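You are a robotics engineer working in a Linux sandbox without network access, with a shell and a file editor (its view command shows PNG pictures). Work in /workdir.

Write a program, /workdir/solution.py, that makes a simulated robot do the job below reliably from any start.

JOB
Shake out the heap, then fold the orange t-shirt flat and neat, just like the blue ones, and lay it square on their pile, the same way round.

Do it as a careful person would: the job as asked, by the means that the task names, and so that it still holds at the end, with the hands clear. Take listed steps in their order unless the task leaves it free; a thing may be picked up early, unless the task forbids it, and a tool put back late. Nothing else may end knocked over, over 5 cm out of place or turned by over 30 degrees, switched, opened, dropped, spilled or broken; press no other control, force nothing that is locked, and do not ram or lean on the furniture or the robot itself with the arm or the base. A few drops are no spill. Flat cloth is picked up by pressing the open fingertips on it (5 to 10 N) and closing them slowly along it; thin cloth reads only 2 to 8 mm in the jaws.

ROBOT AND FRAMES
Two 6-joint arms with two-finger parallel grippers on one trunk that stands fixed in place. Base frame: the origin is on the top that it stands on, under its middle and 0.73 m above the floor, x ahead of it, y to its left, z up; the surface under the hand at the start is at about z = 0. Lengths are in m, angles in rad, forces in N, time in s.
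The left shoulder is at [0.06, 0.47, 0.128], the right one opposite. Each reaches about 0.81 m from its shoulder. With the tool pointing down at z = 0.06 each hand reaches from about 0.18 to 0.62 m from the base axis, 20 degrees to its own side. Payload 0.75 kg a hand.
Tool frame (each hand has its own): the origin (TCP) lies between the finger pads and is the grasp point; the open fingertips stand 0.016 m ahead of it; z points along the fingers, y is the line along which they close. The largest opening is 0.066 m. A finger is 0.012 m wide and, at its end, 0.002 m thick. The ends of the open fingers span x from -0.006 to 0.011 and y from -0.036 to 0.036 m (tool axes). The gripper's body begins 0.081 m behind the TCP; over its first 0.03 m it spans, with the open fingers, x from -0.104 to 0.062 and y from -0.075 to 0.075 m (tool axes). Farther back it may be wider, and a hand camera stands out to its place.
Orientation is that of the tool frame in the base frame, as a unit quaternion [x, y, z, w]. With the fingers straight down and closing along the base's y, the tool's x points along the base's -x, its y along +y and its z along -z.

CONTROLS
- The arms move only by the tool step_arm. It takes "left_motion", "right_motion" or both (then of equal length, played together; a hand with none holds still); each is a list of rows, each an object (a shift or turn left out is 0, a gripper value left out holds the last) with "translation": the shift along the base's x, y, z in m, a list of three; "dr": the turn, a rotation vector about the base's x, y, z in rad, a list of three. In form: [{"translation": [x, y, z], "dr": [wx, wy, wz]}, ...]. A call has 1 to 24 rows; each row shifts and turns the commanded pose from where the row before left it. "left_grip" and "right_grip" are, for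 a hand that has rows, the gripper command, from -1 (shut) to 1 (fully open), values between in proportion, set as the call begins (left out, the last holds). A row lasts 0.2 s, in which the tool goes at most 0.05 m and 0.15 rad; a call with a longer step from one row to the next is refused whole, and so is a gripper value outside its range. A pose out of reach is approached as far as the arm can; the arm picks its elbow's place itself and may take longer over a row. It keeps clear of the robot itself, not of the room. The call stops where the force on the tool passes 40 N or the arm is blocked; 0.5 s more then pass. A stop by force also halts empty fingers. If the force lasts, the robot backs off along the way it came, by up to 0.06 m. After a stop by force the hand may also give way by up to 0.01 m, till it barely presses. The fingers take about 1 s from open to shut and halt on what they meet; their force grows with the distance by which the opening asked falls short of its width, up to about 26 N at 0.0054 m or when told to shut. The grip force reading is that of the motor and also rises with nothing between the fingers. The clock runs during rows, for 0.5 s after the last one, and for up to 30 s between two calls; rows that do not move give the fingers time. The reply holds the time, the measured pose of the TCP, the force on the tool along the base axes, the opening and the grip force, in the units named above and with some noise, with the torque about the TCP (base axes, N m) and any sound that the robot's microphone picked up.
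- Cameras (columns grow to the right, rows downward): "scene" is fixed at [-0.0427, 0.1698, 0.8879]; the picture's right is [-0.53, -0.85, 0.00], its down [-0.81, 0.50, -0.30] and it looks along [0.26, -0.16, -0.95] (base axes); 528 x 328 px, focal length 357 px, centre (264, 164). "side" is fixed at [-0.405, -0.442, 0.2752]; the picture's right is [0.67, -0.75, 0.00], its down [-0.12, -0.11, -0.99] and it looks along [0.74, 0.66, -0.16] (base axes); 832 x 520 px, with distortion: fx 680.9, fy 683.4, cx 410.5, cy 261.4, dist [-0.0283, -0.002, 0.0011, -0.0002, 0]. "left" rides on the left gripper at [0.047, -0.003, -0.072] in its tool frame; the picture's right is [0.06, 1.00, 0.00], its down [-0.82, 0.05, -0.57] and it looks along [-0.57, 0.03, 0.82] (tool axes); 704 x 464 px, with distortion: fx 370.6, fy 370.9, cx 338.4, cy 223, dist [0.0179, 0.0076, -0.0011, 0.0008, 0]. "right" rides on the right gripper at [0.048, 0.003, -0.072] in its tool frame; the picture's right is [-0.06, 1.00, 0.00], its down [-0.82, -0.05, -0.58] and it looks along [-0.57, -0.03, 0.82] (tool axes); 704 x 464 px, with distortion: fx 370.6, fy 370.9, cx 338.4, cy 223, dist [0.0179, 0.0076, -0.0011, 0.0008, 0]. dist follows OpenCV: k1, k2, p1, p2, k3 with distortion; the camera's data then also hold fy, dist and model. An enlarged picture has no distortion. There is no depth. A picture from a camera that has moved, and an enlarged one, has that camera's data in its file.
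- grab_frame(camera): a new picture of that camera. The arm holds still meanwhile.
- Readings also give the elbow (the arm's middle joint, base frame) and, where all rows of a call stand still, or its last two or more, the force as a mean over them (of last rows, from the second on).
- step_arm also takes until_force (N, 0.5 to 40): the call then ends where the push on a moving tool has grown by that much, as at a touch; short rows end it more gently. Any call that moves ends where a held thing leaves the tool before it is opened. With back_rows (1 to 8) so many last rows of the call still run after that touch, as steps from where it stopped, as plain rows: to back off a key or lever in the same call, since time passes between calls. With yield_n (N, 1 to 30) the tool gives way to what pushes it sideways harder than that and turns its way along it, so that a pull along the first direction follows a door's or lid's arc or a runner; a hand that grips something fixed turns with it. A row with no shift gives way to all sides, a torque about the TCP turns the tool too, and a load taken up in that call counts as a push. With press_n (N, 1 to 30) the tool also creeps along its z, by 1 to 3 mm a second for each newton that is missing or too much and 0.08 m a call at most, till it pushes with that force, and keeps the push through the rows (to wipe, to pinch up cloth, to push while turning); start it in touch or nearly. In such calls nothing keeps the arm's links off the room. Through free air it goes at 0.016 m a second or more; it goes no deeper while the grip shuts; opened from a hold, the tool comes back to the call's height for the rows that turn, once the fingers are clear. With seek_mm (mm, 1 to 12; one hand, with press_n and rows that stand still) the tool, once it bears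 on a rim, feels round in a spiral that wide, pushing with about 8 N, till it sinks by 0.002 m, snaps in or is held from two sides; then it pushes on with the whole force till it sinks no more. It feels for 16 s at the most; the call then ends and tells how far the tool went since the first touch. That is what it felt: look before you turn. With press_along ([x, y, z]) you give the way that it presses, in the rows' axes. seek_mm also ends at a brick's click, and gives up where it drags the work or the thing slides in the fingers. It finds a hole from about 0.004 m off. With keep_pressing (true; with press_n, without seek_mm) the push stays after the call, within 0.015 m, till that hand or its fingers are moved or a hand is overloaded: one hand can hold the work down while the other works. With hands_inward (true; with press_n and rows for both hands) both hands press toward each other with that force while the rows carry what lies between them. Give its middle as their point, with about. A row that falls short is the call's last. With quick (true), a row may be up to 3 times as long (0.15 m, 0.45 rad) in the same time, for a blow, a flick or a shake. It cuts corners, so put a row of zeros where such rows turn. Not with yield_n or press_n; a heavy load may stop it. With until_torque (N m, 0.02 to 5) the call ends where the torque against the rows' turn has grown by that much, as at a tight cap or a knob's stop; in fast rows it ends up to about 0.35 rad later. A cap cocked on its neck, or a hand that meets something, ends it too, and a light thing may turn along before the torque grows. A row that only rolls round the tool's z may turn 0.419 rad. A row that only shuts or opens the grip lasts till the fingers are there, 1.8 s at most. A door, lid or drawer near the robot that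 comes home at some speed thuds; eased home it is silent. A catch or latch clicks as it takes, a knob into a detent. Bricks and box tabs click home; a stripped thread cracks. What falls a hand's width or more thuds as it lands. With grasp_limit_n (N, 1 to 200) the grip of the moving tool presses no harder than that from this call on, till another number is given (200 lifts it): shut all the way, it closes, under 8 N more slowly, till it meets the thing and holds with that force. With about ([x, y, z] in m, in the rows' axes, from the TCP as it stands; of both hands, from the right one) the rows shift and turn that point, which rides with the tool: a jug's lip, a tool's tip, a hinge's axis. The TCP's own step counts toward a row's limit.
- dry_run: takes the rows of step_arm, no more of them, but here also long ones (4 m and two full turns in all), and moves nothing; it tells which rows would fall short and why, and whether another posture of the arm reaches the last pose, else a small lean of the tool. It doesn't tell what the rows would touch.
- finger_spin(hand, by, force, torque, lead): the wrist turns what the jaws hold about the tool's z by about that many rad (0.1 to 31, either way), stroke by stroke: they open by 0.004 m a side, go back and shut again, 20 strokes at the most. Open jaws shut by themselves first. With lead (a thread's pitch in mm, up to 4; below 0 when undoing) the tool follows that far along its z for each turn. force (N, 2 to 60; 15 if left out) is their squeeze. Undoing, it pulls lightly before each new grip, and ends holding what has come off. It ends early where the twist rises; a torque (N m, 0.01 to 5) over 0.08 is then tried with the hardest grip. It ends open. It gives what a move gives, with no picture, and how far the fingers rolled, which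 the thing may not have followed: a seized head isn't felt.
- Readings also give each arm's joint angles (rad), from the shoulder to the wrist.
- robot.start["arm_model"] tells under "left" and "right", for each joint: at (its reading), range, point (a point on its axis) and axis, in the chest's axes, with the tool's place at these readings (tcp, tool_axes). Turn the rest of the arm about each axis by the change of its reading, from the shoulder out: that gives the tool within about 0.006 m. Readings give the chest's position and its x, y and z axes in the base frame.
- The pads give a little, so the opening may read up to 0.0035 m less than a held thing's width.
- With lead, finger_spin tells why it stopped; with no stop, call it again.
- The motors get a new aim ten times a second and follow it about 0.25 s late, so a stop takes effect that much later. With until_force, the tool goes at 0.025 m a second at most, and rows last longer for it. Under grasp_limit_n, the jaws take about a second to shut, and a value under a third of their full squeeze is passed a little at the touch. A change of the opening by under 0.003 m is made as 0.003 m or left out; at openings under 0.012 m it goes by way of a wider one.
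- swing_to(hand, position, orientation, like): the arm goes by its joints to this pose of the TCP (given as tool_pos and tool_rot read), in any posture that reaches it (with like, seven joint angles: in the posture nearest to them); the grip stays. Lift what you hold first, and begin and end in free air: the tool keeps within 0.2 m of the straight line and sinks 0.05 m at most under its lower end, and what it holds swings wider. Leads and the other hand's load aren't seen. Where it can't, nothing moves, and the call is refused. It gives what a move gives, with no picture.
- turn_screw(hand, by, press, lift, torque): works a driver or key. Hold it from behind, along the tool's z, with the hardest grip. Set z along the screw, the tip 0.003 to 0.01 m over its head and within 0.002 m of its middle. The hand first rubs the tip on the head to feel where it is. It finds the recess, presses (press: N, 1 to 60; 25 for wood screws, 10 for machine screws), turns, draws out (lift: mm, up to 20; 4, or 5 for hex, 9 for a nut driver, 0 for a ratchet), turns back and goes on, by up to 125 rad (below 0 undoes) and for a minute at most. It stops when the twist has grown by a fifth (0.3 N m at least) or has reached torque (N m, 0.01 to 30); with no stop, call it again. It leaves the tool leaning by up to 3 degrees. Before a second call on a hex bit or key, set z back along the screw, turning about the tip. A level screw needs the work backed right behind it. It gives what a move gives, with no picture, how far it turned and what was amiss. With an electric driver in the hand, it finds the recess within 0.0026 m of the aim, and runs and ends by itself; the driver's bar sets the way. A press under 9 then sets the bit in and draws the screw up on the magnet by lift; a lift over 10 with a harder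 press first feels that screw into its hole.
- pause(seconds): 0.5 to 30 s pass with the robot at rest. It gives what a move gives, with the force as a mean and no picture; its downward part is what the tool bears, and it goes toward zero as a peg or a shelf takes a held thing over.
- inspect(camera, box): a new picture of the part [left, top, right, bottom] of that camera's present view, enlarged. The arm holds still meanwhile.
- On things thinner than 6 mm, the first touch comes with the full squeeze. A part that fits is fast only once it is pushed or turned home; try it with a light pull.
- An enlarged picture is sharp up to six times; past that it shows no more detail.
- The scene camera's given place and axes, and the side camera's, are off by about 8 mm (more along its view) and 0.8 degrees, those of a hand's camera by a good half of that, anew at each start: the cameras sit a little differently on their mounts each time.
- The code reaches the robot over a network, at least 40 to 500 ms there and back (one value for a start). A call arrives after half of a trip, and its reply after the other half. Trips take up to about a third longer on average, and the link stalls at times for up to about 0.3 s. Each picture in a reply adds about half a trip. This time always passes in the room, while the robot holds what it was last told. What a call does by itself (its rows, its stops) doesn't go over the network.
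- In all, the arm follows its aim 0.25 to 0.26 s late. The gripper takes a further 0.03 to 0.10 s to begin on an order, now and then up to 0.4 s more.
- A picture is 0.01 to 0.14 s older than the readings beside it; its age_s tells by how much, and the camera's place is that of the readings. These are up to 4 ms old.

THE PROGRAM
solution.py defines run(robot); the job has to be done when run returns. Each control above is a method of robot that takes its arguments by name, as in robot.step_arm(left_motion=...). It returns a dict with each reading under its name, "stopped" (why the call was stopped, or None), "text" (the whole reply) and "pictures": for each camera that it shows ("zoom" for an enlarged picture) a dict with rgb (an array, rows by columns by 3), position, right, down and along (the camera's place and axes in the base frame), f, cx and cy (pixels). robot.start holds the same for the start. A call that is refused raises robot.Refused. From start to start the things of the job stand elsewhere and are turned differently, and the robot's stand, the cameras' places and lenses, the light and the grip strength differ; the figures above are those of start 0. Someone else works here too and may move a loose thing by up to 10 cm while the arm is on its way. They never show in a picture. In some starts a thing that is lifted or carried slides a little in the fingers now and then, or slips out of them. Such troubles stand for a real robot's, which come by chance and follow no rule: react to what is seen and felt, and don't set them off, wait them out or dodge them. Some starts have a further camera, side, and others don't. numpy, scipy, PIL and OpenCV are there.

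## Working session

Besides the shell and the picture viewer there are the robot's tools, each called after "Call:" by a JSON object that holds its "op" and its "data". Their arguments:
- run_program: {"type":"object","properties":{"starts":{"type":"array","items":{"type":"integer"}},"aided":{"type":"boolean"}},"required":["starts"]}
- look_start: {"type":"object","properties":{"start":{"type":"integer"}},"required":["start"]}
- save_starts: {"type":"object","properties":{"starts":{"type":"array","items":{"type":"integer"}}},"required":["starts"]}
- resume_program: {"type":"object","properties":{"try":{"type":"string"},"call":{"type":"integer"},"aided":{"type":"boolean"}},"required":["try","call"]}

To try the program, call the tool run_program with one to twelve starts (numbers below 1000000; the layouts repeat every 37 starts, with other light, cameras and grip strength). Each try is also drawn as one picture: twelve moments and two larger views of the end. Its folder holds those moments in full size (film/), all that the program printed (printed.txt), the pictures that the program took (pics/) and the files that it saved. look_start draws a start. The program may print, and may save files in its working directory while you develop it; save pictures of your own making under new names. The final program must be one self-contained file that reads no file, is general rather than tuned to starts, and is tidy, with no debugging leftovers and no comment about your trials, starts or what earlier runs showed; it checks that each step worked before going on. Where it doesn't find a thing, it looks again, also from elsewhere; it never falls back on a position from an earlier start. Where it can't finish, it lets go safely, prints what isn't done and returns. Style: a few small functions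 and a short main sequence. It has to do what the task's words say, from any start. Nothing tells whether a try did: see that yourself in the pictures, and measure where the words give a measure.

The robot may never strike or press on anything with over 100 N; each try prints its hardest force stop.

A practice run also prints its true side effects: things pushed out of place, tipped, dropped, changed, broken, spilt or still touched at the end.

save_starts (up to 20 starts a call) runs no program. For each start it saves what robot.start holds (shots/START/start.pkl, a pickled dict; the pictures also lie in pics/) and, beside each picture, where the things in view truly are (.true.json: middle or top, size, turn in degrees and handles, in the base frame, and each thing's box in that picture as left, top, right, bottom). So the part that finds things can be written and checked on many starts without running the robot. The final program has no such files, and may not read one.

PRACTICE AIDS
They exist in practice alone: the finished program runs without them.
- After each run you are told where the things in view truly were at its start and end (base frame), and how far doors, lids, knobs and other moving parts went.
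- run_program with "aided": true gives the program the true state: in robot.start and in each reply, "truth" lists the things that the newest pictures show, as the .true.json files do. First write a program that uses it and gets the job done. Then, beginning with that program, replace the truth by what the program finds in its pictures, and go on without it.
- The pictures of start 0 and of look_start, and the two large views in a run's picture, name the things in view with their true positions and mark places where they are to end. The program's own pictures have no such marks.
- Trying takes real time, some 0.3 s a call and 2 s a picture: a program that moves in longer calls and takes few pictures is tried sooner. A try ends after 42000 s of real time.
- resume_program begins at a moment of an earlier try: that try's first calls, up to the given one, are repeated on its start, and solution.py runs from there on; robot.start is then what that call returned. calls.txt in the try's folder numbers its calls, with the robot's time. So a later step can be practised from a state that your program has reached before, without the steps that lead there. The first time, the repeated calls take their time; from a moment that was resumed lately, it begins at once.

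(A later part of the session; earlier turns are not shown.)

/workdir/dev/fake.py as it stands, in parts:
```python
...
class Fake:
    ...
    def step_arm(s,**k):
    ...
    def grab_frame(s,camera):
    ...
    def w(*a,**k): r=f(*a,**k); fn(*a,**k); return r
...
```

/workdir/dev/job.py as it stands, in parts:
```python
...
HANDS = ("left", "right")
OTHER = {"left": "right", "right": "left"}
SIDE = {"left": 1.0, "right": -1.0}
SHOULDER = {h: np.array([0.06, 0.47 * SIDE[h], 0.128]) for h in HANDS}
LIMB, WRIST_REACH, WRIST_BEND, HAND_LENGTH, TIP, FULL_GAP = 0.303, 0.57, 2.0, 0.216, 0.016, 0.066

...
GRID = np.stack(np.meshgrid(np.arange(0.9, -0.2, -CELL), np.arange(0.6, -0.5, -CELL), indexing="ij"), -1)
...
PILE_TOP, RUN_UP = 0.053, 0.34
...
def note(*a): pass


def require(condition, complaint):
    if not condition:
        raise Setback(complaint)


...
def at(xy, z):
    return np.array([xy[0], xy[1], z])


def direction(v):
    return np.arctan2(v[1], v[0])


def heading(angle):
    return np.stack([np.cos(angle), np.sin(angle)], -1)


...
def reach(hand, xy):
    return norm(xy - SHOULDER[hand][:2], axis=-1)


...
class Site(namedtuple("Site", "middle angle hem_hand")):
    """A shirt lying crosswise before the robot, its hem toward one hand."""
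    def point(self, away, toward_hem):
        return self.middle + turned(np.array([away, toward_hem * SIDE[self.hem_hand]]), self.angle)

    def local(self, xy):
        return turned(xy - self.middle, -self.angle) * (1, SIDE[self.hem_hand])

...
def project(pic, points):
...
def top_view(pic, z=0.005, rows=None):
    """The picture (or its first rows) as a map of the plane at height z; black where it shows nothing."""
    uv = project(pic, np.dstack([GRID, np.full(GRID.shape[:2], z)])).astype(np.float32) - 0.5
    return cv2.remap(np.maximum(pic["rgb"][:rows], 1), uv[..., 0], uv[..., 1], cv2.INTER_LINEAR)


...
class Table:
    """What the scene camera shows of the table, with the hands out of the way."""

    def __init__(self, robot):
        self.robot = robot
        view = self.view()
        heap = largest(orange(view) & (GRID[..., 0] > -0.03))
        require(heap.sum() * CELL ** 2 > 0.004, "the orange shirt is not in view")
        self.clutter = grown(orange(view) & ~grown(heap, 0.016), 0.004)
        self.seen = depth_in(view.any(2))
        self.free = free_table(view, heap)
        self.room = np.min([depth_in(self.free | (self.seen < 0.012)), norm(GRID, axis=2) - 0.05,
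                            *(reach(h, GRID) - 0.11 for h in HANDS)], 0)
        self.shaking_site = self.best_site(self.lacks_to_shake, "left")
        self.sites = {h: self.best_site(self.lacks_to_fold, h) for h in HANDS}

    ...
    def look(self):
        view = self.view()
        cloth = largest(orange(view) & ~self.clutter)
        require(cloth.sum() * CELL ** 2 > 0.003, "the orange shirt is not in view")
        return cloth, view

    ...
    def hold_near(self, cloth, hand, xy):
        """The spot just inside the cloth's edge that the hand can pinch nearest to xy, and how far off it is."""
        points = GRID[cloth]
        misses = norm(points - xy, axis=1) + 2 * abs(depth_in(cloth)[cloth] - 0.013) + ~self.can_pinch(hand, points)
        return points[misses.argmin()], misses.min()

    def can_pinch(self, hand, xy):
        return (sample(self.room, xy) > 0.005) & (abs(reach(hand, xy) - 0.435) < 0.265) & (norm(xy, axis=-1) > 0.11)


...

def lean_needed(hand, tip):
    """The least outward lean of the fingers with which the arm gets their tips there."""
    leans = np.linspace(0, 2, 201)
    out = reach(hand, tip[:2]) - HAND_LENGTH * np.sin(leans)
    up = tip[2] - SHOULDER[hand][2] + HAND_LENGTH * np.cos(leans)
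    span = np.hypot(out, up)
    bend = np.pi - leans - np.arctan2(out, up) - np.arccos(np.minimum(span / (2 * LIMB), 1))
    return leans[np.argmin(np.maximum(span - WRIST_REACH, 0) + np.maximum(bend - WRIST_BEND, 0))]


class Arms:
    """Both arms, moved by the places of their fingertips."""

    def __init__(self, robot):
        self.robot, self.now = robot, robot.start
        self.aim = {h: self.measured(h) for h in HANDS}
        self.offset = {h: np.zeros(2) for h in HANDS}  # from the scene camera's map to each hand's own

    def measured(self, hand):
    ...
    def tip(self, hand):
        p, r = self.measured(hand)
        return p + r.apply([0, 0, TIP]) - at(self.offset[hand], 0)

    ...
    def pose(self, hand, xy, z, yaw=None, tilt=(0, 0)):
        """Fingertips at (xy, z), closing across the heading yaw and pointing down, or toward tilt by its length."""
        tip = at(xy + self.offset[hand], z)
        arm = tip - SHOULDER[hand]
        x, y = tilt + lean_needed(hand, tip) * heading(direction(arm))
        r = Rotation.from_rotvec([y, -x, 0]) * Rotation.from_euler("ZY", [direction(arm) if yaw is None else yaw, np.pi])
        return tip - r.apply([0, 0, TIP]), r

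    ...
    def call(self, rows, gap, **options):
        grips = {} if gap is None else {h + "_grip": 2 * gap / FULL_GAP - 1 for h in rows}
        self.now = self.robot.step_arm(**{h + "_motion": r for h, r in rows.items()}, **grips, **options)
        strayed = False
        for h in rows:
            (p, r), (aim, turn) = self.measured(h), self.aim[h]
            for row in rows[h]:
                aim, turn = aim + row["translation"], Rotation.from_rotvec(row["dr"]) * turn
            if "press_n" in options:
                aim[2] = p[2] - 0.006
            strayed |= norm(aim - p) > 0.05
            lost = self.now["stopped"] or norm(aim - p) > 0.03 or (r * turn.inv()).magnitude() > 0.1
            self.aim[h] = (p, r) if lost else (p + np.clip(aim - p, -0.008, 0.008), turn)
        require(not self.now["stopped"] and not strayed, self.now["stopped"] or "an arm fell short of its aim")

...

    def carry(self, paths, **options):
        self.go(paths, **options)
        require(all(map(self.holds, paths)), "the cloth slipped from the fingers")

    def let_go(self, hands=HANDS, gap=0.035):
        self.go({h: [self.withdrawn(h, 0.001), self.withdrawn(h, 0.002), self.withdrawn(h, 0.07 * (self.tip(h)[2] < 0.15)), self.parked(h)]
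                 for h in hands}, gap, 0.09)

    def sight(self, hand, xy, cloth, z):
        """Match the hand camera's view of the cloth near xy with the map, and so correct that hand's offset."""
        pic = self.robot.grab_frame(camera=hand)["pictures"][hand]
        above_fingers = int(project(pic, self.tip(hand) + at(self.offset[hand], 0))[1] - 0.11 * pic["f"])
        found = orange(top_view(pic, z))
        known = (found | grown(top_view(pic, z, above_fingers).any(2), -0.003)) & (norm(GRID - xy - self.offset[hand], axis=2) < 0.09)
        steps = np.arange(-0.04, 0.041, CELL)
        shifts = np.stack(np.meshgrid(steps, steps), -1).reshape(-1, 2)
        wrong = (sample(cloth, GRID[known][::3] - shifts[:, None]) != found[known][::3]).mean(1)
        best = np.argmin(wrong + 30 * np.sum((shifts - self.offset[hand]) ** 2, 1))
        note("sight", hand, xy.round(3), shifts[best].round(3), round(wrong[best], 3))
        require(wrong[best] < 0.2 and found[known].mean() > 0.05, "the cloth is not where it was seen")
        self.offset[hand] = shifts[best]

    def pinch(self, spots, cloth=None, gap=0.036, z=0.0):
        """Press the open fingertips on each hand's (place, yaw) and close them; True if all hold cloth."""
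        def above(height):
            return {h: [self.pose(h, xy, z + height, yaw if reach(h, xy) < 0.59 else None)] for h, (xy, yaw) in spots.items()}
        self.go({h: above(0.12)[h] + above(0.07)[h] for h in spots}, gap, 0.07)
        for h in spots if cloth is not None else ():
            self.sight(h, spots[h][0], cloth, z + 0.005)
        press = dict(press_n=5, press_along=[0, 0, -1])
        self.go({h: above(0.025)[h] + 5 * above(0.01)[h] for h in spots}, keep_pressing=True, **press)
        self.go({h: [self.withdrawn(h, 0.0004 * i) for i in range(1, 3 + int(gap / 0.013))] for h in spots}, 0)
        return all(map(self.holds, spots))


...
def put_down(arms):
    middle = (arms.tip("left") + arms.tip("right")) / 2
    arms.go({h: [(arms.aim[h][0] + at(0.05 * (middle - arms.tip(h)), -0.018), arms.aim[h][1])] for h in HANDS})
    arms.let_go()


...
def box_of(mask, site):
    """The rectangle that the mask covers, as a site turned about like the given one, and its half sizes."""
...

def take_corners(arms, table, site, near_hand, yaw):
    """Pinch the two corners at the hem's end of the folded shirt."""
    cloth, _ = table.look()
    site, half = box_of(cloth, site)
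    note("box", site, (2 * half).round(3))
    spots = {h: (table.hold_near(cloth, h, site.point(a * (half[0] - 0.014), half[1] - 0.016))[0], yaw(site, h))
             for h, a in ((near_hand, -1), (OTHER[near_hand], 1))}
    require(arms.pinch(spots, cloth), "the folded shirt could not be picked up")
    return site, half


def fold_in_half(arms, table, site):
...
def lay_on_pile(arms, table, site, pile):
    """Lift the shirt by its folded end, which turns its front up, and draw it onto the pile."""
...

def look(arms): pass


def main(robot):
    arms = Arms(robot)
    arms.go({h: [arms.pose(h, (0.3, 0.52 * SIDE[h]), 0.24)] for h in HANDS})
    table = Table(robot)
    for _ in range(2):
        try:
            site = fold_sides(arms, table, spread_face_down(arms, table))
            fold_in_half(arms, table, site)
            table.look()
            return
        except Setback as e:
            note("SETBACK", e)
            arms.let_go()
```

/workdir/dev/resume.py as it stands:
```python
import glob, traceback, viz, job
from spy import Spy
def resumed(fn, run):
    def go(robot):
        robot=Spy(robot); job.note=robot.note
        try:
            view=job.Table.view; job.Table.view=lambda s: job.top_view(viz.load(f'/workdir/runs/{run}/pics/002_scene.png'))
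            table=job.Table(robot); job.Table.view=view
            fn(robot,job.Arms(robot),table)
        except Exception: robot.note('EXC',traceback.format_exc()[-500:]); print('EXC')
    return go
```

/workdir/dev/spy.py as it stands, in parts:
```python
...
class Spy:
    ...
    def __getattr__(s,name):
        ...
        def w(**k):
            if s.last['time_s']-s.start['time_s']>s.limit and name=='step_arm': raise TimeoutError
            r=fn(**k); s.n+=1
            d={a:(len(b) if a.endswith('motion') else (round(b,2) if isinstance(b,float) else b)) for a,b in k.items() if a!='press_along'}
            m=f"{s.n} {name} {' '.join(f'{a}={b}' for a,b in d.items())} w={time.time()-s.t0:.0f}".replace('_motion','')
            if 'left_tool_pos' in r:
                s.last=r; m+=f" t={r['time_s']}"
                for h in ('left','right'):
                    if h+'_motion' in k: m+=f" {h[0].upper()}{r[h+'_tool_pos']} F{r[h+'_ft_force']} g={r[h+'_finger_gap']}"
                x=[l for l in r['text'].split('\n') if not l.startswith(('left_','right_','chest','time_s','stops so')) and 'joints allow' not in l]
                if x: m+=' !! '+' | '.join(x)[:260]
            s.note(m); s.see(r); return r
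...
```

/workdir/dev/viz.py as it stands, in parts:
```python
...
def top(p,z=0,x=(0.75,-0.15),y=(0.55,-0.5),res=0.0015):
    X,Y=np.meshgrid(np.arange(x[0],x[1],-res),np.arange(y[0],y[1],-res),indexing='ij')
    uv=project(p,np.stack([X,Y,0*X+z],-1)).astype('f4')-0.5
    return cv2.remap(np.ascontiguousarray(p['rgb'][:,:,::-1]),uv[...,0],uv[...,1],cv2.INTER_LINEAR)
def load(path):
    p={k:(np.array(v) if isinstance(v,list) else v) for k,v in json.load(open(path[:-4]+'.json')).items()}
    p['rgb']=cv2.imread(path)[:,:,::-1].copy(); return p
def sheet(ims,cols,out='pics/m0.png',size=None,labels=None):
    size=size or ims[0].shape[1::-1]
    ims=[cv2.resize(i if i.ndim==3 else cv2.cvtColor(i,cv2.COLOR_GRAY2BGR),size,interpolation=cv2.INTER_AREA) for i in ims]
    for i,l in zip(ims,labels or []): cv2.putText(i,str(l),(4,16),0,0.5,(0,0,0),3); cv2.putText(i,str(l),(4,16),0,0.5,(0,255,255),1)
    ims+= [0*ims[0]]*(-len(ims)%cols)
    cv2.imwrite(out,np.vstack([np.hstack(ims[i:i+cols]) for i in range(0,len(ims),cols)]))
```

```bash
cd /workdir && python3 - <<'E'
s=open('dev/job.py').read()
s=s.replace('''            strayed |= norm(aim - p) > 0.05
            lost = self.now["stopped"] or norm(aim - p) > 0.03 or (r * turn.inv()).magnitude() > 0.1
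            self.aim[h] = (p, r) if lost else (p + np.clip(aim - p, -0.008, 0.008), turn)
''','''            sag = 0.01 if rows[h][-1]["translation"][2] < -0.01 else 0.05  # friction holds a rising arm low
            lag = np.clip(aim - p, -0.01, (0.01, 0.01, sag))
            strayed |= norm(aim - p - lag) > 0.035
            self.aim[h] = (p, r) if self.now["stopped"] else (p + lag, r if (r * turn.inv()).magnitude() > 0.13 else turn)
''')
s=s.replace("np.maximum(bend - WRIST_BEND, 0))]","np.maximum(bend - WRIST_BEND, 0) + 0.09 * leans)]")
open('dev/job.py','w').write(s)
import sys; sys.path.insert(0,'dev')
from job import *
for z in (0,0.075,0.3,0.5,0.58):
    print(z,[(r,round(float(lean_needed('right',np.array([0.06+r,-0.47,z]))),2)) for r in (0.3,0.45,0.55,0.6,0.65,0.7,0.72,0.75,0.78,0.795) if np.hypot(r,z-0.128)<0.8])
E
cat > solution.py <<'E'
import sys; sys.path.insert(0,'/workdir/dev')
from job import *
import job
from resume import resumed
def f(robot,arms,table):
    arms.offset={'left':np.array([-0.022,-0.014]),'right':np.array([-0.016,-0.012])}
    site=Site(np.array([0.1853,0.0043]),0.238,'left')
    site=fold_in_half(arms, table, site)
    job.look=lambda a:[robot.grab_frame(camera=c) for c in('side','scene')]
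    lay_on_pile(arms,table,site,Site(np.array([0.492+0.018,0.158+0.013]),np.radians(62),'right'))
    job.look(arms)
run=resumed(f,'008_start0')
E
```

```text
0 [(0.3, 0.0), (0.45, 0.0), (0.55, 0.0), (0.6, 0.17), (0.65, 0.4), (0.7, 0.66), (0.72, 0.77), (0.75, 0.98), (0.78, 1.09)]
0.075 [(0.3, 0.0), (0.45, 0.0), (0.55, 0.02), (0.6, 0.24), (0.65, 0.47), (0.7, 0.71), (0.72, 0.82), (0.75, 1.01), (0.78, 1.19), (0.795, 1.19)]
0.3 [(0.3, 0.0), (0.45, 0.14), (0.55, 0.52), (0.6, 0.71), (0.65, 0.9), (0.7, 1.13), (0.72, 1.24), (0.75, 1.46), (0.78, 1.47)]
0.5 [(0.3, 0.65), (0.45, 0.94), (0.55, 1.2), (0.6, 1.36), (0.65, 1.58), (0.7, 1.74)]
0.58 [(0.3, 1.05), (0.45, 1.27), (0.55, 1.53), (0.6, 1.72), (0.65, 1.86)]
```

Call:
{"op": "resume_program", "data": {"try": "009_start0", "call": 45, "aided": true}}

```text
start 0: the program ran to its end; ended at 162 s after 26 calls; force stops 0; side effects: none; picture: runs/012_start0/film.png
truly, at the start (base frame, m): orange t-shirt middle [0.138, -0.108, 0.036], its own corners (two of the hem, then the upper outer ends) [[0.186, -0.167, 0.002], [0.117, -0.121, 0.002], [0.201, -0.022, 0.001], [0.121, -0.205, 0.001]], the middle of its top edge [0.114, -0.001, 0.001], 17% lying open; folded blue t-shirt middle [0.492, 0.158, 0.043], turned 62.0 degrees; folded blue t-shirt middle [0.481, 0.166, 0.022], turned 59.0 degrees; guest laundry board middle [0.498, 0.161, 0.007], turned 60.0 degrees
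truly, at the end (base frame, m): orange t-shirt middle [0.493, 0.143, 0.059], its own corners (two of the hem, then the upper outer ends) [[0.353, 0.103, 0.002], [0.458, 0.305, 0.02], [0.435, 0.233, 0.061], [0.479, 0.159, 0.06]], the middle of its top edge [0.37, 0.168, 0.056], 34% lying open; folded blue t-shirt middle [0.493, 0.158, 0.043], turned 62.0 degrees; folded blue t-shirt middle [0.482, 0.166, 0.022], turned 59.0 degrees; guest laundry board middle [0.498, 0.161, 0.007], turned 60.0 degrees
truly, parts that move: airer winch crank turns from 0 (shut) to 1440 (open) degrees: 0 at the start, 0 to 0 on the way, 0 at the end
```

```bash
cd /workdir && grep -v -e TRUTH -e ^site -e grab_frame runs/012_start0/log.txt | cut -c1-290
```

```text
box Site(middle=array([0.1848, 0.0148]), angle=np.float64(0.27800000000000036), hem_hand='left') [0.211 0.47 ]
2 step_arm left=11 right=11 left_grip=0.09 right_grip=0.09 quick=True w=4 t=117.9 L[0.0324, 0.187, 0.0915] F[1.0, -0.4, 4.4] g=0.035 R[0.1912, 0.1876, 0.0773] F[-3.7, -20.1, -0.7] g=0.0353
sight left [0.048 0.2  ] [-0.024 -0.008] 0.066
sight right [0.208 0.214] [-0.012 -0.014] 0.014
5 step_arm left=6 right=6 keep_pressing=True press_n=5 w=19 t=121.4 L[0.0294, 0.1925, 0.0188] F[-0.1, -1.6, 7.3] g=0.035 R[0.1932, 0.1916, 0.0241] F[-0.5, -2.9, 9.8] g=0.0353
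6 step_arm left=4 right=4 left_grip=-1.0 right_grip=-1.0 w=90 t=127.9 L[0.0303, 0.1924, 0.0184] F[1.5, -0.9, 10.9] g=0.0047 R[0.1897, 0.1933, 0.0239] F[1.1, 12.4, 11.4] g=0.0043
held {'left': array([-0.0746,  0.2143]), 'right': array([0.073 , 0.1884])}
7 step_arm left=18 right=18 w=138 t=132.4 L[0.1423, -0.178, 0.0331] F[-3.4, 18.5, 1.9] g=0.0047 R[0.2834, -0.1329, 0.0378] F[2.2, 4.7, 3.2] g=0.0022
8 step_arm left=10 right=10 left_grip=0.06 right_grip=0.06 quick=True w=164 t=135.3 L[0.2678, 0.4087, 0.1886] F[2.8, -0.5, -5.3] g=0.0347 R[0.2795, -0.4326, 0.1909] F[8.2, 2.0, 2.6] g=0.0353
box Site(middle=array([ 0.2231, -0.1048]), angle=np.float64(0.15800000000000058), hem_hand='left') [0.222 0.215]
10 step_arm right=8 left=8 right_grip=0.09 left_grip=0.09 quick=True w=168 t=138.4 L[0.2883, -0.0034, 0.0885] F[0.8, -1.9, 4.3] g=0.0347 R[0.1017, -0.0518, 0.0857] F[0.4, 2.3, 4.1] g=0.0353
sight right [ 0.112 -0.038] [-0.02  -0.018] 0.068
sight left [0.306 0.002] [-0.024 -0.012] 0.024
13 step_arm right=6 left=6 keep_pressing=True press_n=5 w=187 t=141.9 L[0.2897, -0.0089, 0.0259] F[-0.1, -0.8, 14.4] g=0.0344 R[0.0949, -0.0536, 0.023] F[0.2, 3.1, 13.8] g=0.0357
14 step_arm right=4 left=4 right_grip=-1.0 left_grip=-1.0 w=217 t=144.1 L[0.2852, -0.0101, 0.0257] F[-0.7, -1.2, 6.5] g=0.0034 R[0.095, -0.0548, 0.0234] F[2.8, 3.7, 8.8] g=0.0056
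slant 0.0 span 0.19781231178945213
15 step_arm left=19 right=19 w=271 t=148.9 L[0.4263, 0.2778, 0.3409] F[8.0, -7.0, 4.2] g=0.0028 R[0.3228, 0.094, 0.3433] F[0.8, 1.6, 2.6] g=0.0047
18 step_arm left=3 right=3 w=293 t=151.5 L[0.4311, 0.2975, 0.2882] F[13.0, -9.1, 8.0] g=0.0028 R[0.332, 0.1122, 0.2919] F[1.8, 3.1, 4.6] g=0.0047
21 step_arm left=11 right=11 w=335 t=155.8 L[0.6224, 0.1982, 0.0877] F[-15.7, 6.6, 0.3] g=0.0025 R[0.5295, 0.0088, 0.084] F[-14.8, -13.8, -0.9] g=0.0047
24 step_arm left=9 right=9 left_grip=0.06 right_grip=0.06 quick=True w=393 t=161.0 L[0.2717, 0.4068, 0.196] F[7.4, -3.1, 1.8] g=0.0347 R[0.278, -0.4352, 0.1954] F[8.0, 1.2, 3.0] g=0.0347
```

```bash
cd /workdir && rm -f pics/m0.png; cat > dev/seq.py <<'E'
"""seq.py RUN cams [width cols first last]: pictures in order; scene as map, side cropped"""
import sys; sys.path.insert(0,'/workdir/dev')
from viz import *
a=sys.argv+[None]*5; W=int(a[3] or 400); cols=int(a[4] or 4)
ims=[];L=[]
for r in sorted(sum([glob.glob('/workdir/runs/'+g) for g in a[1].split(',')],[])):
  for f in sorted(f for c in a[2].split(',') for f in glob.glob(f'{r}/pics/*_{c}.png'))[int(a[5] or 0):(int(a[6]) if a[6] else None)]:
    if 'scene' in f: im=top(load(f),z=0.03,x=(0.72,0.0),y=(0.5,-0.46))
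    elif 'side' in f: im=cv2.imread(f)[130:430,260:660]
    else: im=cv2.imread(f)
    ims.append(im);L.append(r.split('start')[1]+':'+os.path.basename(f)[:3])
sheet(ims,cols,'/workdir/pics/m0.png',size=(W,W*3//4),labels=L)
E
python3 dev/seq.py '012*' scene,side 400 4 -9
```

```text
(no output)
```

View /workdir/pics/m0.png

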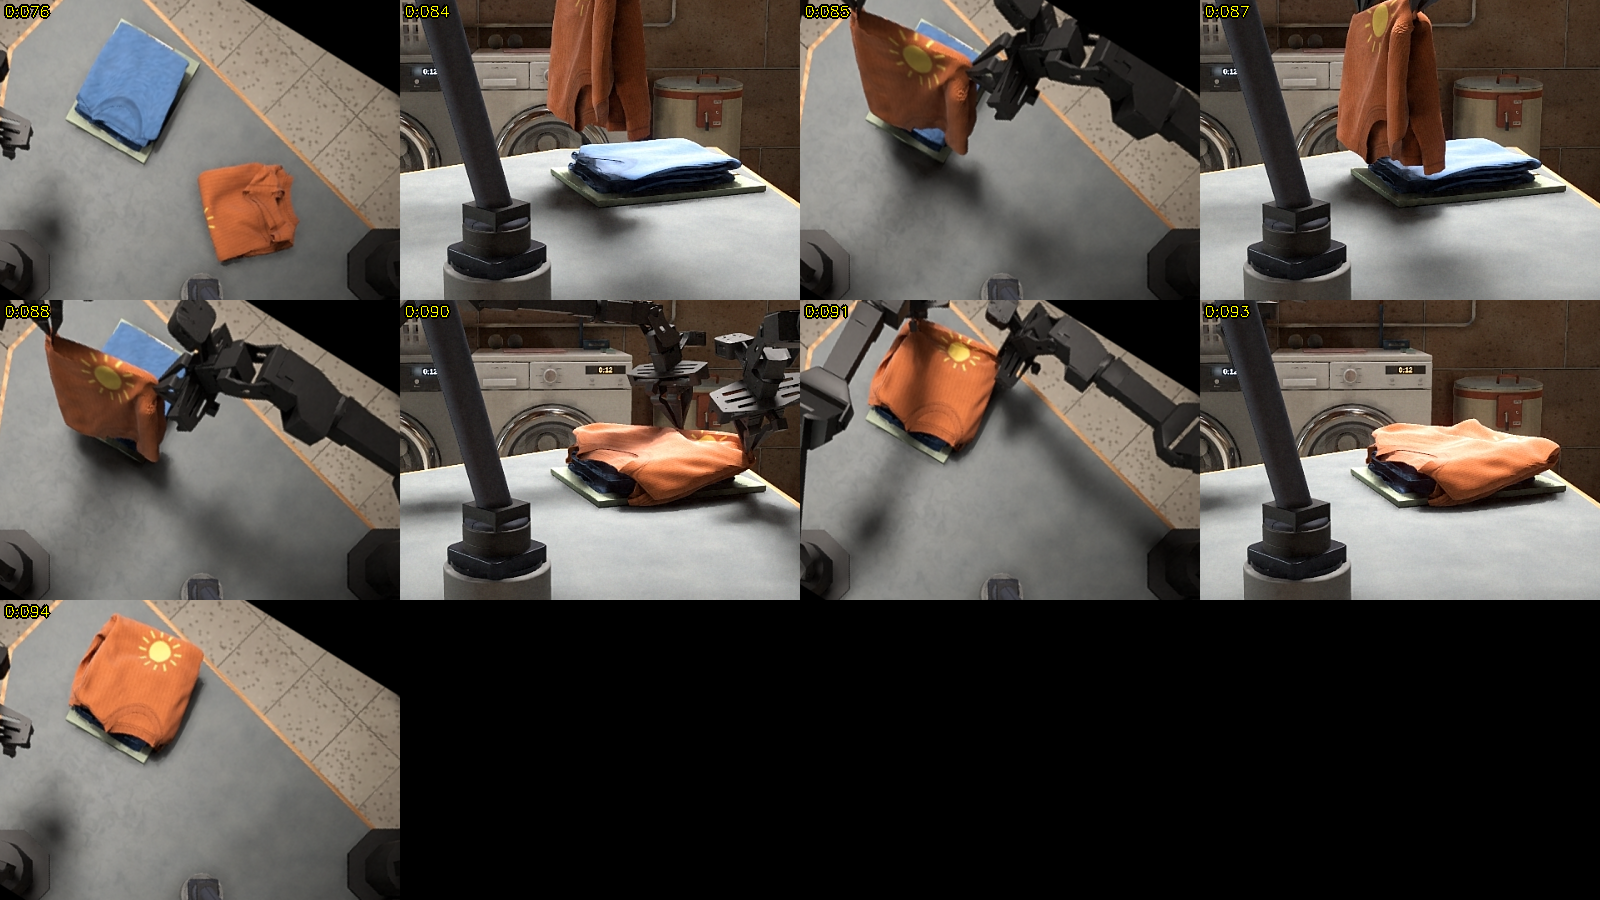

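```bash
cd /workdir && cp dev/job.py dev/job_v1_foldhang.py && python3 - <<'E'
s=open('dev/job.py').read()
def sub(a,b):
    global s
    assert a in s,a
    s=s.replace(a,b)
a=s.index('def lean_needed'); b=s.index('class Arms')
s=s[:a]+'''def reachable_tilt(arm, tilt):
    """The tilt, with the least outward lean added that gets the fingertips to arm from the shoulder."""
    leans, outward = np.linspace(0, 2, 201), heading(direction(arm))
    tilts = np.multiply(tilt, np.clip((0.77 - norm(arm)) / 0.05, 0, 1)) + leans[:, None] * outward
    angles = norm(tilts, axis=1, keepdims=True)
    wrists = arm - HAND_LENGTH * np.hstack([tilts * np.sinc(angles / np.pi), -np.cos(angles)])
    span = norm(wrists, axis=1)
    bend = np.pi - tilts @ outward - np.arccos(wrists[:, 2] / span) - np.arccos(np.minimum(span / (2 * LIMB), 1))
    return tilts[np.argmin(np.maximum(span - WRIST_REACH, 0) + np.maximum(bend - WRIST_BEND, 0) + 0.09 * leans)]


'''+s[b:]
sub('''        x, y = tilt + lean_needed(hand, tip) * heading(direction(arm))
        r = Rotation.from_rotvec([y, -x, 0]) * Rotation.from_euler("ZY", [direction(arm) if yaw is None else yaw, np.pi])
''','''        x, y = reachable_tilt(arm, tilt)
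        roll = 0 if yaw is None else np.clip(yaw - direction(arm), -WRIST_ROLL, WRIST_ROLL)
        r = Rotation.from_rotvec([y, -x, 0]) * Rotation.from_euler("ZY", [direction(arm) + roll, np.pi])
''')
sub("WRIST_BEND, HAND_LENGTH, TIP, FULL_GAP = 0.303, 0.57, 2.0,","WRIST_BEND, WRIST_ROLL, HAND_LENGTH, TIP, FULL_GAP = 0.303, 0.57, 2.0, 2.75,")
sub("yaw if reach(h, xy) < 0.59 else None)] for h, (xy, yaw) in spots.items()}","yaw if reach(h, xy) < 0.59 else None, *tilt)] for h, (xy, yaw, *tilt) in spots.items()}")
sub('''    def __init__(self, robot):
        self.robot = robot
        view''','''    def __init__(self, robot, offset):
        self.robot, self.offset = robot, offset
        view''')
sub("(abs(reach(hand, xy) - 0.435) < 0.265)","(abs(reach(hand, xy + self.offset[hand]) - 0.445) < 0.275)")
sub("Table(robot)","Table(robot, arms.offset)")
a=s.index('def take_corners'); b=s.index('def look(arms)')
s=s[:a]+'''def corner_grip(hand, across, turn, tilt=0.35):
    """Yaw and tilt of a hand on an edge that runs along across from the right hand; turn grows to pi as the cloth turns over."""
    return across - np.pi / 2 - SIDE[hand] * turn, -SIDE[hand] * tilt * heading(across)


def fold_in_half(arms, table, site):
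    near, far = site.hem_hand, OTHER[site.hem_hand]
    cloth, _ = table.look()
    site, (width, length) = box_of(cloth, site)
    note("box", site, 2 * width, 2 * length)
    across = site.angle + np.pi * (near == "left")
    spots = {h: (table.hold_near(cloth, h, site.point(a, length))[0], *corner_grip(h, across, 0.9, 0.2))
             for h, a in ((near, -width), (far, width))}
    require(arms.pinch(spots, cloth), "the hem could not be picked up")
    held = {h: site.local(arms.tip(h)[:2]) for h in HANDS}
    pull = np.clip(reach(near, site.point(width, -0.19) + arms.offset[near]) - 0.65, 0, 0.77 - reach(far, arms.tip(far)[:2] + arms.offset[far]))
    note("held", held, "pull", pull)
    paths = {}
    for h, (a, b) in held.items():
        paths[h] = [arms.pose(h, site.point(a, b + pull), 0.05, *corner_grip(h, across, 0.9 if h == near else -0.3, 0.2))]
        for t in np.linspace(0, np.pi, 7)[2:]:
            xy = site.point(a, pull + np.interp(np.cos(t), (-1, 1), (0.04 - length, b)))
            paths[h].append(arms.pose(h, xy, 0.025 + 0.14 * np.sin(t), *corner_grip(h, across, 0.6 + t / 2)))
    arms.carry(paths)
    look(arms)
    arms.let_go()
    return site._replace(middle=site.point(0, pull))


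def lay_on_pile(arms, table, site, pile):
    """Lift the shirt by its shoulders, which turns its front up, and draw it onto the pile."""
    cloth, _ = table.look()
    site, (width, length) = box_of(cloth, site)
    note("box", site, 2 * width, 2 * length)
    across = site.angle + np.pi * (site.hem_hand == "right")
    middle, span = site.point(0, 0.035 - length), width - 0.013
    spots = {h: (table.hold_near(cloth, h, middle + SIDE[h] * span * heading(across))[0], *corner_grip(h, across, 0.35)) for h in HANDS}
    require(arms.pinch(spots, cloth, 0.046), "the folded shirt could not be picked up")
    span = norm(arms.tip("left") - arms.tip("right")) / 2

    def lead(way, **options):
        arms.carry({h: [arms.pose(h, (x, y) + SIDE[h] * span * heading(angle), z, *corner_grip(h, angle, turn, 0.45))
                        for x, y, z, angle, turn in way] for h in HANDS}, **options)
    arm = pile.point(-span, -0.083) + arms.offset["right"] - SHOULDER["right"][:2]
    short = max(0, norm(arm) - FARTHEST) * heading(direction(arm))
    note("span", span, "short", short)
    lifted, over = [*site.point(0.05, length - 0.04), 0.3, across, 1.5], [*pile.point(0, 0.115) - short, 0.3, pile.angle, 1.6]
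    lead([[*site.point(0, -0.03), 0.14, across, 1], *np.linspace(lifted, over, 5)])
    look(arms)
    lead([[*pile.point(0, b) - short, PILE_TOP + z, pile.angle, turn] for b, z, turn in ((0.115, 0.2, 1.6), (0, 0.105, 2), (-0.083, 0.02, 2.8))], step=0.035)
    look(arms)
    if short.any():
        arms.let_go(["right"])
        arms.carry({"left": [(arms.aim["left"][0] + at(short, 0), arms.aim["left"][1])]}, step=0.015)
    arms.let_go()


FARTHEST = 0.795


'''+s[b:]
open('dev/job.py','w').write(s)
s=open('dev/resume.py').read()
sub("table=job.Table(robot); job.Table.view=view","arms=job.Arms(robot); table=job.Table(robot,arms.offset); job.Table.view=view")
sub("fn(robot,job.Arms(robot),table)","fn(robot,arms,table)")
open('dev/resume.py','w').write(s)
s=open('dev/spy.py').read()
sub('''g={r[h+'_finger_gap']}"''','''q={r[h+'_joint angles'][6]:.1f} g={r[h+'_finger_gap']}"''')
open('dev/spy.py','w').write(s)
E
```

```text
(no output)
```

Call:
{"op": "resume_program", "data": {"try": "009_start0", "call": 45, "aided": true}}

```text
start 0: the program ran to its end; ended at 136 s after 8 calls; force stops 0; side effects: none; picture: runs/013_start0/film.png
truly, at the start (base frame, m): orange t-shirt middle [0.138, -0.108, 0.036], its own corners (two of the hem, then the upper outer ends) [[0.186, -0.167, 0.002], [0.117, -0.121, 0.002], [0.201, -0.022, 0.001], [0.121, -0.205, 0.001]], the middle of its top edge [0.114, -0.001, 0.001], 17% lying open; folded blue t-shirt middle [0.492, 0.158, 0.043], turned 62.0 degrees; folded blue t-shirt middle [0.481, 0.166, 0.022], turned 59.0 degrees; guest laundry board middle [0.498, 0.161, 0.007], turned 60.0 degrees
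truly, at the end (base frame, m): orange t-shirt middle [0.204, -0.096, 0.012], its own corners (two of the hem, then the upper outer ends) [[0.168, -0.21, 0.023], [0.338, -0.156, 0.002], [0.173, -0.121, 0.03], [0.212, -0.108, 0.005]], the middle of its top edge [0.213, -0.218, 0.002], 31% lying open; folded blue t-shirt middle [0.492, 0.158, 0.043], turned 62.0 degrees; folded blue t-shirt middle [0.481, 0.166, 0.022], turned 59.0 degrees; guest laundry board middle [0.498, 0.161, 0.007], turned 60.0 degrees
truly, parts that move: airer winch crank turns from 0 (shut) to 1440 (open) degrees: 0 at the start, 0 to 0 on the way, 0 at the end
EXC
```

```bash
cd /workdir && cat > dev/lg <<'E'
grep -v -e TRUTH -e ^site -e grab_frame -e ^side /workdir/runs/$1/log.txt | sed -E 's/ (left|right)(_grip)?=[-0-9.]+//g; s/step_arm//; s/quick=True//; s/ w=[0-9]+//; s/np.float64//g; s/(\.[0-9]{3})[0-9]{2,}/\1/g; s/, /,/g' | cut -c1-${2:-260}
E
chmod +x dev/lg; dev/lg 013_start0; rm -f pics/m0.png; python3 dev/seq.py '013*' scene,side 400 4 -8
```

```text
box Site(middle=array([0.1848,0.0148]),angle=(0.278),hem_hand='left') 0.210 0.469
2   t=117.8 L[0.026,0.1983,0.0904] F[0.7,-0.6,4.4] q=2.9 g=0.035 R[0.1836,0.2076,0.0762] F[-4.4,-20.2,0.1] q=-0.2 g=0.0353
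sight left [0.046 0.212] [-0.024  0.   ] 0.004
sight right [0.196 0.236] [-0.01 -0.01] 0.01
5  keep_pressing=True press_n=5 t=121.3 L[0.0241,0.2116,0.0187] F[-0.6,-1.9,5.5] q=3.0 g=0.035 R[0.1871,0.215,0.0248] F[-1.7,-6.8,11.2] q=-0.3 g=0.035
6  t=127.8 L[0.0253,0.211,0.0178] F[1.9,-0.9,9.6] q=3.0 g=0.0037 R[0.1868,0.2154,0.0238] F[-1.1,-2.7,7.5] q=-0.3 g=0.0053
held {'left': array([-0.0731, 0.2257]),'right': array([0.0715,0.2099])} pull 0.009
7  t=133.3 L[0.1413,-0.1731,0.0325] F[-1.2,18.3,2.2] q=1.4 g=0.0031 R[0.2971,-0.1519,0.0365] F[3.7,5.9,2.7] q=-2.9 g=0.0028
8   t=135.5 L[0.1293,-0.0966,0.081] F[-0.6,-15.4,-1.1] q=1.5 g=0.035 R[0.3189,-0.1643,0.0943] F[7.4,9.5,-1.8] q=-3.1 g=0.0347 !! right hand out of reach,approached as far as the arm can: row 4 (row 4: joint 6 at its end (1 is at the shoulder); short by 0.01 m 
EXC or h,r in rows.items()},gap,**options)
    ~~~~~~~~~^^^^^^^^^^^^^^^^^^^^^^^^^^^^^^^^^^^^^^^^^^^^^^^^^^^^^^^^^^^
  File "/workdir/dev/job.py",line 352,in call
    require(not self.now["stopped"] and not strayed,self.now["stopped"] or "an arm fell short of its aim")
    ~~~~~~~^^^^^^^^^^^^^^^^^^^^^^^^^^^^^^^^^^^^^^^^^^^^^^^^^^^^^^^^^^^^^^^^^^^^^^^^^^^^^^^^^^^^^^^^^^^^^^^^
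  File "/workdir/dev/job.py",line 37,in require
    raise Setback(complaint)
job.Setback: an arm fell short of its aim
```

View /workdir/pics/m0.png

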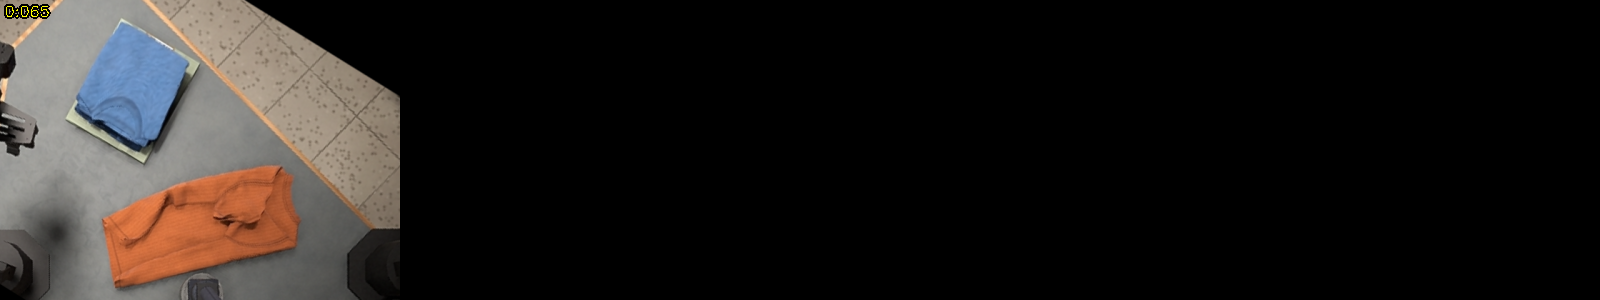

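```bash
cd /workdir && python3 - <<'E'
s=open('dev/job.py').read()
def sub(a,b):
    global s
    assert a in s,a
    s=s.replace(a,b)
a=s.index('\ndef reachable_tilt'); b=s.index('    def carry(self')
s=s[:a]+'''# A pose is (x, y, z, yaw, tilt x, tilt y): the fingertips' place, the heading across which they close,
# and the way and angle by which the fingers lean from straight down.

def tilted(tilt):
    return Rotation.from_rotvec(tilt @ np.array([(0, -1, 0), (1, 0, 0)]))


def fingers(tilt):
    return tilted(tilt).apply([0, 0, -1])


def within_reach(arm, yaw, tilt):
    """The yaw and tilt nearest to those asked with which the fingertips get to arm from the shoulder."""
    leans, outward = np.linspace(0, 2, 201), heading(direction(arm))
    tilts = np.multiply(tilt, np.clip((0.77 - norm(arm)) / 0.05, 0, 1)) + leans[:, None] * outward
    wrists = arm - HAND_LENGTH * fingers(tilts)
    span = norm(wrists, axis=1)
    slopes = np.arccos(wrists[:, 2] / span) + np.arccos(np.minimum(span / (2 * LIMB), 1))
    bends = np.pi - tilts @ outward - slopes
    i = np.argmin(np.maximum(span - WRIST_REACH, 0) + np.maximum(bends - WRIST_BEND, 0) + 0.09 * leans)
    _, elbow_axis, forearm = Rotation.from_euler("ZY", [direction(wrists[i]), slopes[i]]).as_matrix().T
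    wrist_axis = tilted(-tilts[i]).apply(np.cross(forearm, fingers(tilts[i])) + 0.1 * elbow_axis)
    unrolled = direction([wrist_axis[1], -wrist_axis[0]])
    return unrolled if yaw is None else np.clip(yaw, unrolled - WRIST_ROLL, unrolled + WRIST_ROLL), *tilts[i]


def steps_between(start, end, count):
    """The TCP's shifts and turns along the way from one pose to another."""
    poses = np.linspace(start, end, count + 1)
    turns = tilted(poses[:, 4:]) * Rotation.from_rotvec(poses[:, 3:4] * (0, 0, 1))
    return np.diff(poses[:, :3] - TIP * fingers(poses[:, 4:]), axis=0), (turns[1:] * turns[:-1].inv()).as_rotvec()


class Arms:
    """Both arms, moved by the places of their fingertips."""

    def __init__(self, robot):
        self.robot, self.now = robot, robot.start
        self.aim = {h: self.measured(h) for h in HANDS}
        self.offset = {h: np.zeros(2) for h in HANDS}  # from the scene camera's map to each hand's own

    def measured(self, hand):
        turn, joints = Rotation.from_quat(self.now[hand + "_tool_rot"]), self.now[hand + "_joint angles"]
        ahead = turn.apply([0, 0, 1])
        tilt = np.arctan2(norm(ahead[:2]), -ahead[2]) * heading(direction(ahead))
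        yaw = np.unwrap([joints[0] + joints[-1], direction((tilted(-tilt) * turn).apply([-1, 0, 0]))])[1]
        return np.array([*self.now[hand + "_tool_pos"] + TIP * ahead, yaw, *tilt])

    def tip(self, hand):
        return self.measured(hand)[:3] - at(self.offset[hand], 0)

    def holds(self, hand):
        return 0.0004 < self.now[hand + "_finger_gap"] < 0.035 and self.now[hand + "_gripper_force"] > 3

    def pose(self, hand, xy, z, yaw=None, tilt=(0, 0)):
        tip = at(xy + self.offset[hand], z)
        return np.array([*tip, *within_reach(tip - SHOULDER[hand], yaw, tilt)])

    def shifted(self, hand, by):
        return self.aim[hand] + np.pad(by, (0, 6 - len(by)))

    def withdrawn(self, hand, by):
        return self.shifted(hand, -by * fingers(self.aim[hand][4:]))

    def parked(self, hand):
        return self.pose(hand, (0.29, 0.42 * SIDE[hand]), 0.18)

    def call(self, rows, ends, gap, **options):
        grips = {} if gap is None else {h + "_grip": 2 * gap / FULL_GAP - 1 for h in rows}
        self.now = self.robot.step_arm(**{h + "_motion": r for h, r in rows.items()}, **grips, **options)
        for h, end in ends.items():
            pose = self.measured(h)
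            sag = 0.01 if rows[h][-1]["translation"][2] < -0.01 else 0.05  # friction holds a rising arm low
            lag = np.clip(end - pose, (-0.01, -0.01, -0.01, -0.1, -0.1, -0.1), (0.01, 0.01, sag, 0.1, 0.1, 0.1))
            if "press_n" in options:
                lag[2] = -0.006
            self.aim[h] = pose if self.now["stopped"] else pose + lag
        require(not self.now["stopped"], self.now["stopped"])
        require(all(norm((ends[h] - self.aim[h])[:2]) < 0.03 for h in ends), "an arm fell short of its aim")

    def go(self, paths, gap=None, step=0.049, **options):
        """Lead each hand through its list of poses, the hands keeping time with each other."""
        rows, poses = {h: [] for h in paths}, {h: [self.aim[h]] for h in paths}
        for i in range(max(map(len, paths.values()))):
            legs = {h: (poses[h][-1], path[min(i, len(path) - 1)]) for h, path in paths.items()}
            longest = 8 * norm([steps_between(*leg, 8) for leg in legs.values()], axis=3).max((0, 2))
            count = 1 + int(max(longest / (step, max(0.145, 3 * step))))
            for h, leg in legs.items():
                rows[h] += [{"translation": d.tolist(), "dr": w.tolist()} for d, w in zip(*steps_between(*leg, count))]
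                poses[h] += list(np.linspace(*leg, count + 1)[1:])
        if step > 0.05:
            options["quick"] = True
        for i in range(0, max(map(len, rows.values())), 24):
            self.call({h: rows[h][i:i + 24] for h in paths}, {h: poses[h][:i + 25][-1] for h in paths}, gap, **options)

'''+s[b:]
sub("0.57, 2.0, 2.75,","0.57, 2.0, 2.8,")
sub("[(arms.aim[h][0] + at(0.05 * (middle - arms.tip(h)), -0.018), arms.aim[h][1])]","[arms.shifted(h, at(0.05 * (middle - arms.tip(h)), -0.018))]")
sub('''[(arms.aim["left"][0] + at(short, 0), arms.aim["left"][1])]''','''[arms.shifted("left", short)]''')
sub("project(pic, self.tip(hand) + at(self.offset[hand], 0))","project(pic, self.measured(hand)[:3])")
open('dev/job.py','w').write(s)
E
cat > /tmp/t.py <<'E'
import sys; sys.path.insert(0,'/workdir/dev')
from fake import *
job.note=print
piles=json.load(open('/workdir/dev/piles.json'))
for n,hh,k in((0,'left','0'),(22,'left','10'),(22,'right','3'),(22,'right','23')):
    job.note=lambda *a:0
    f=Fake(n); arms=Arms(f); arms.go({h:[arms.parked(h)] for h in HANDS}); table=Table(f,arms.offset); site=table.sites[hh]; site=site._replace(middle=site.point(0,-0.02))
    job.note=lambda *a:print(*a) if a[0] in('held','span') else 0
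    q=site.local(GRID); f.cloth=(abs(q[...,0])<0.105)&(abs(q[...,1])<0.233)
    site=fold_in_half(arms,table,site); q=site.local(GRID); f.cloth=(abs(q[...,0])<0.105)&(abs(q[...,1]+0.115)<0.118)
    lay_on_pile(arms,table,site,Site(np.array(piles[k][:2])-(0.012,-0.008),piles[k][2],'right'))
    print(f.s['time_s'],f.warn[:6])
E
python3 /tmp/t.py
```

```text
Traceback (most recent call last):
  File "/tmp/t.py", line 10, in <module>
    site=fold_in_half(arms,table,site); q=site.local(GRID); f.cloth=(abs(q[...,0])<0.105)&(abs(q[...,1]+0.115)<0.118)
  File "/workdir/dev/job.py", line 622, in fold_in_half
    require(arms.pinch(spots, cloth), "the hem could not be picked up")
            ~~~~~~~~~~^^^^^^^^^^^^^^
  File "/workdir/dev/job.py", line 415, in pinch
    self.sight(h, spots[h][0], cloth, z + 0.005)
    ~~~~~~~~~~^^^^^^^^^^^^^^^^^^^^^^^^^^^^^^^^^^
  File "/workdir/dev/job.py", line 406, in sight
    require(wrong[best] < 0.2 and found[known].mean() > 0.05, "the cloth is not where it was seen")
    ~~~~~~~^^^^^^^^^^^^^^^^^^^^^^^^^^^^^^^^^^^^^^^^^^^^^^^^^^^^^^^^^^^^^^^^^^^^^^^^^^^^^^^^^^^^^^^^
  File "/workdir/dev/job.py", line 37, in require
    raise Setback(complaint)
job.Setback: the cloth is not where it was seen
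```

```bash
cd /workdir && rm -f pics/m0.png && cat > /tmp/t2.py <<'E'
import sys; sys.path.insert(0,'/workdir/dev')
import traceback
try: exec(open('/tmp/t.py').read())
except Exception as e:
    tb=e.__traceback__
    while tb.tb_frame.f_code.co_name!='sight': tb=tb.tb_next
    v=tb.tb_frame.f_locals; print(v['hand'],v['xy'],v['above_fingers'],v['wrong'][v['best']],v['found'][v['known']].mean(),v['known'].sum())
    o=top_view(v['pic'])[:,:,::-1].copy(); o[v['known']&~ndimage.binary_erosion(v['known'])]=(0,255,0)
    viz.sheet([o[200:450,80:330]],1,'/workdir/pics/m0.png')
E
python3 /tmp/t2.py
```

```text
right [0.262 0.218] 138 0.0034965034965034965 0.038102643856920686 2572
```

View /workdir/pics/m0.png

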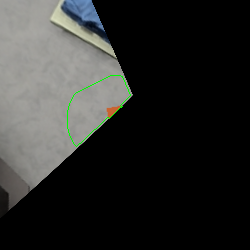

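```bash
cd /workdir && cat > dev/ed.py <<'E'
class Ed:
    def __init__(s,p='/workdir/dev/job.py'): s.p=p; s.s=open(p).read()
    def sub(s,a,b):
        assert a in s.s,a
        s.s=s.s.replace(a,b)
    def between(s,a,b,new):
        i=s.s.index(a); j=s.s.index(b,i+1) if b else len(s.s); s.s=s.s[:i]+new+s.s[j:]
    def __enter__(s): return s
    def __exit__(s,t,*a):
        if t is None: open(s.p,'w').write(s.s)
E
PYTHONPATH=dev python3 - <<'E'
from ed import Ed
with Ed() as e:
    e.between("        def above(height):","        self.go({h: [self.withdrawn(h, 0.0004",'''        low = {h: self.pose(h, xy, z + 0.01, yaw if reach(h, xy) < 0.59 else None, *tilt) for h, (xy, yaw, *tilt) in spots.items()}

        def approach(*stages):
            return {h: [moved(p, (0, 0, up) - back * fingers(p[4:])) for up, back in stages] for h, p in low.items()}
        self.go(approach((0.06, 0.05), (0.015, 0.05)), gap, 0.07)
        for h in spots if cloth is not None else ():
            low[h][:2] += self.sight(h, spots[h][0], cloth, z + 0.005)
        self.go(approach((0.018, 0), *5 * [(0, 0)]), press_n=5, press_along=[0, 0, -1], keep_pressing=True)
''')
    e.sub("        self.offset[hand] = shifts[best]\n","        change, self.offset[hand] = shifts[best] - self.offset[hand], shifts[best]\n        return change\n")
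    e.between("    def shifted(","    def parked",'''    def withdrawn(self, hand, by):
        return moved(self.aim[hand], -by * fingers(self.aim[hand][4:]))

''')
    e.sub("def within_reach(",'''def moved(pose, by):
    return pose + np.pad(by, (0, 6 - len(by)))


def within_reach(''')
    e.sub("arms.shifted(h,","moved(arms.aim[h],"); e.sub('arms.shifted("left",','moved(arms.aim["left"],')
E
python3 /tmp/t.py
```

```text
held {'left': array([-0.099 ,  0.2167]), 'right': array([0.0854, 0.2194])} pull 0.05823003050285891
span 0.09232804216513663 short [0. 0.]
49.6 []
held {'left': array([-0.0976,  0.2162]), 'right': array([0.0848, 0.2221])} pull 0.05638574046927847
span 0.0928220349422604 short [0.0279 0.0535]
62.6 [(9.0, 'r', [0.57, 0.13, 0.03, 0.57], [0.27, 0.25, 0.06]), (54.0, 'r', [0.53, 0.01, -3.11, 0.53], [0.39, 0.16, 0.11]), (54.0, 'r', [0.47, 0.11, 0.49, 0.46], [0.38, 0.08, 0.12]), (58.5, 'l', [0.61, 1.91, -0.32, 0.57], [0.63, 0.38, 0.16])]
held {'left': array([0.0865, 0.2238]), 'right': array([-0.0992,  0.2161])} pull 0.057231510489900494
span 0.09238492879811931 short [0.0062 0.012 ]
46.0 [(9.0, 'l', [0.57, 0.15, -0.06, 0.57], [0.25, -0.26, 0.06]), (31.2, 'r', [0.58, 0.14, -0.0, 0.54], [0.55, 0.08, 0.31]), (34.4, 'r', [0.57, 0.14, -0.0, 0.54], [0.55, 0.08, 0.28]), (34.4, 'r', [0.57, 0.15, -0.0, 0.55], [0.55, 0.08, 0.26]), (34.4, 'r', [0.57, 0.13, -0.03, 0.55], [0.54, 0.1, 0.24]), (34.4, 'r', [0.57, 0.12, -0.04, 0.55], [0.52, 0.12, 0.22])]
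held {'left': array([0.0865, 0.2238]), 'right': array([-0.0992,  0.2161])} pull 0.057231510489900494
span 0.09238492879811931 short [0. 0.]
41.9 [(9.0, 'l', [0.57, 0.15, -0.06, 0.57], [0.25, -0.26, 0.06]), (31.2, 'r', [0.6, 0.37, 0.08, 0.56], [0.59, 0.08, 0.31]), (31.2, 'r', [0.61, 0.44, -0.0, 0.57], [0.6, 0.08, 0.31]), (34.4, 'r', [0.6, 0.35, -0.0, 0.58], [0.6, 0.08, 0.28]), (34.4, 'r', [0.6, 0.29, -0.0, 0.58], [0.6, 0.08, 0.26]), (37.8, 'l', [0.61, 2.14, -0.44, 0.57], [0.58, 0.39, 0.16])]
```

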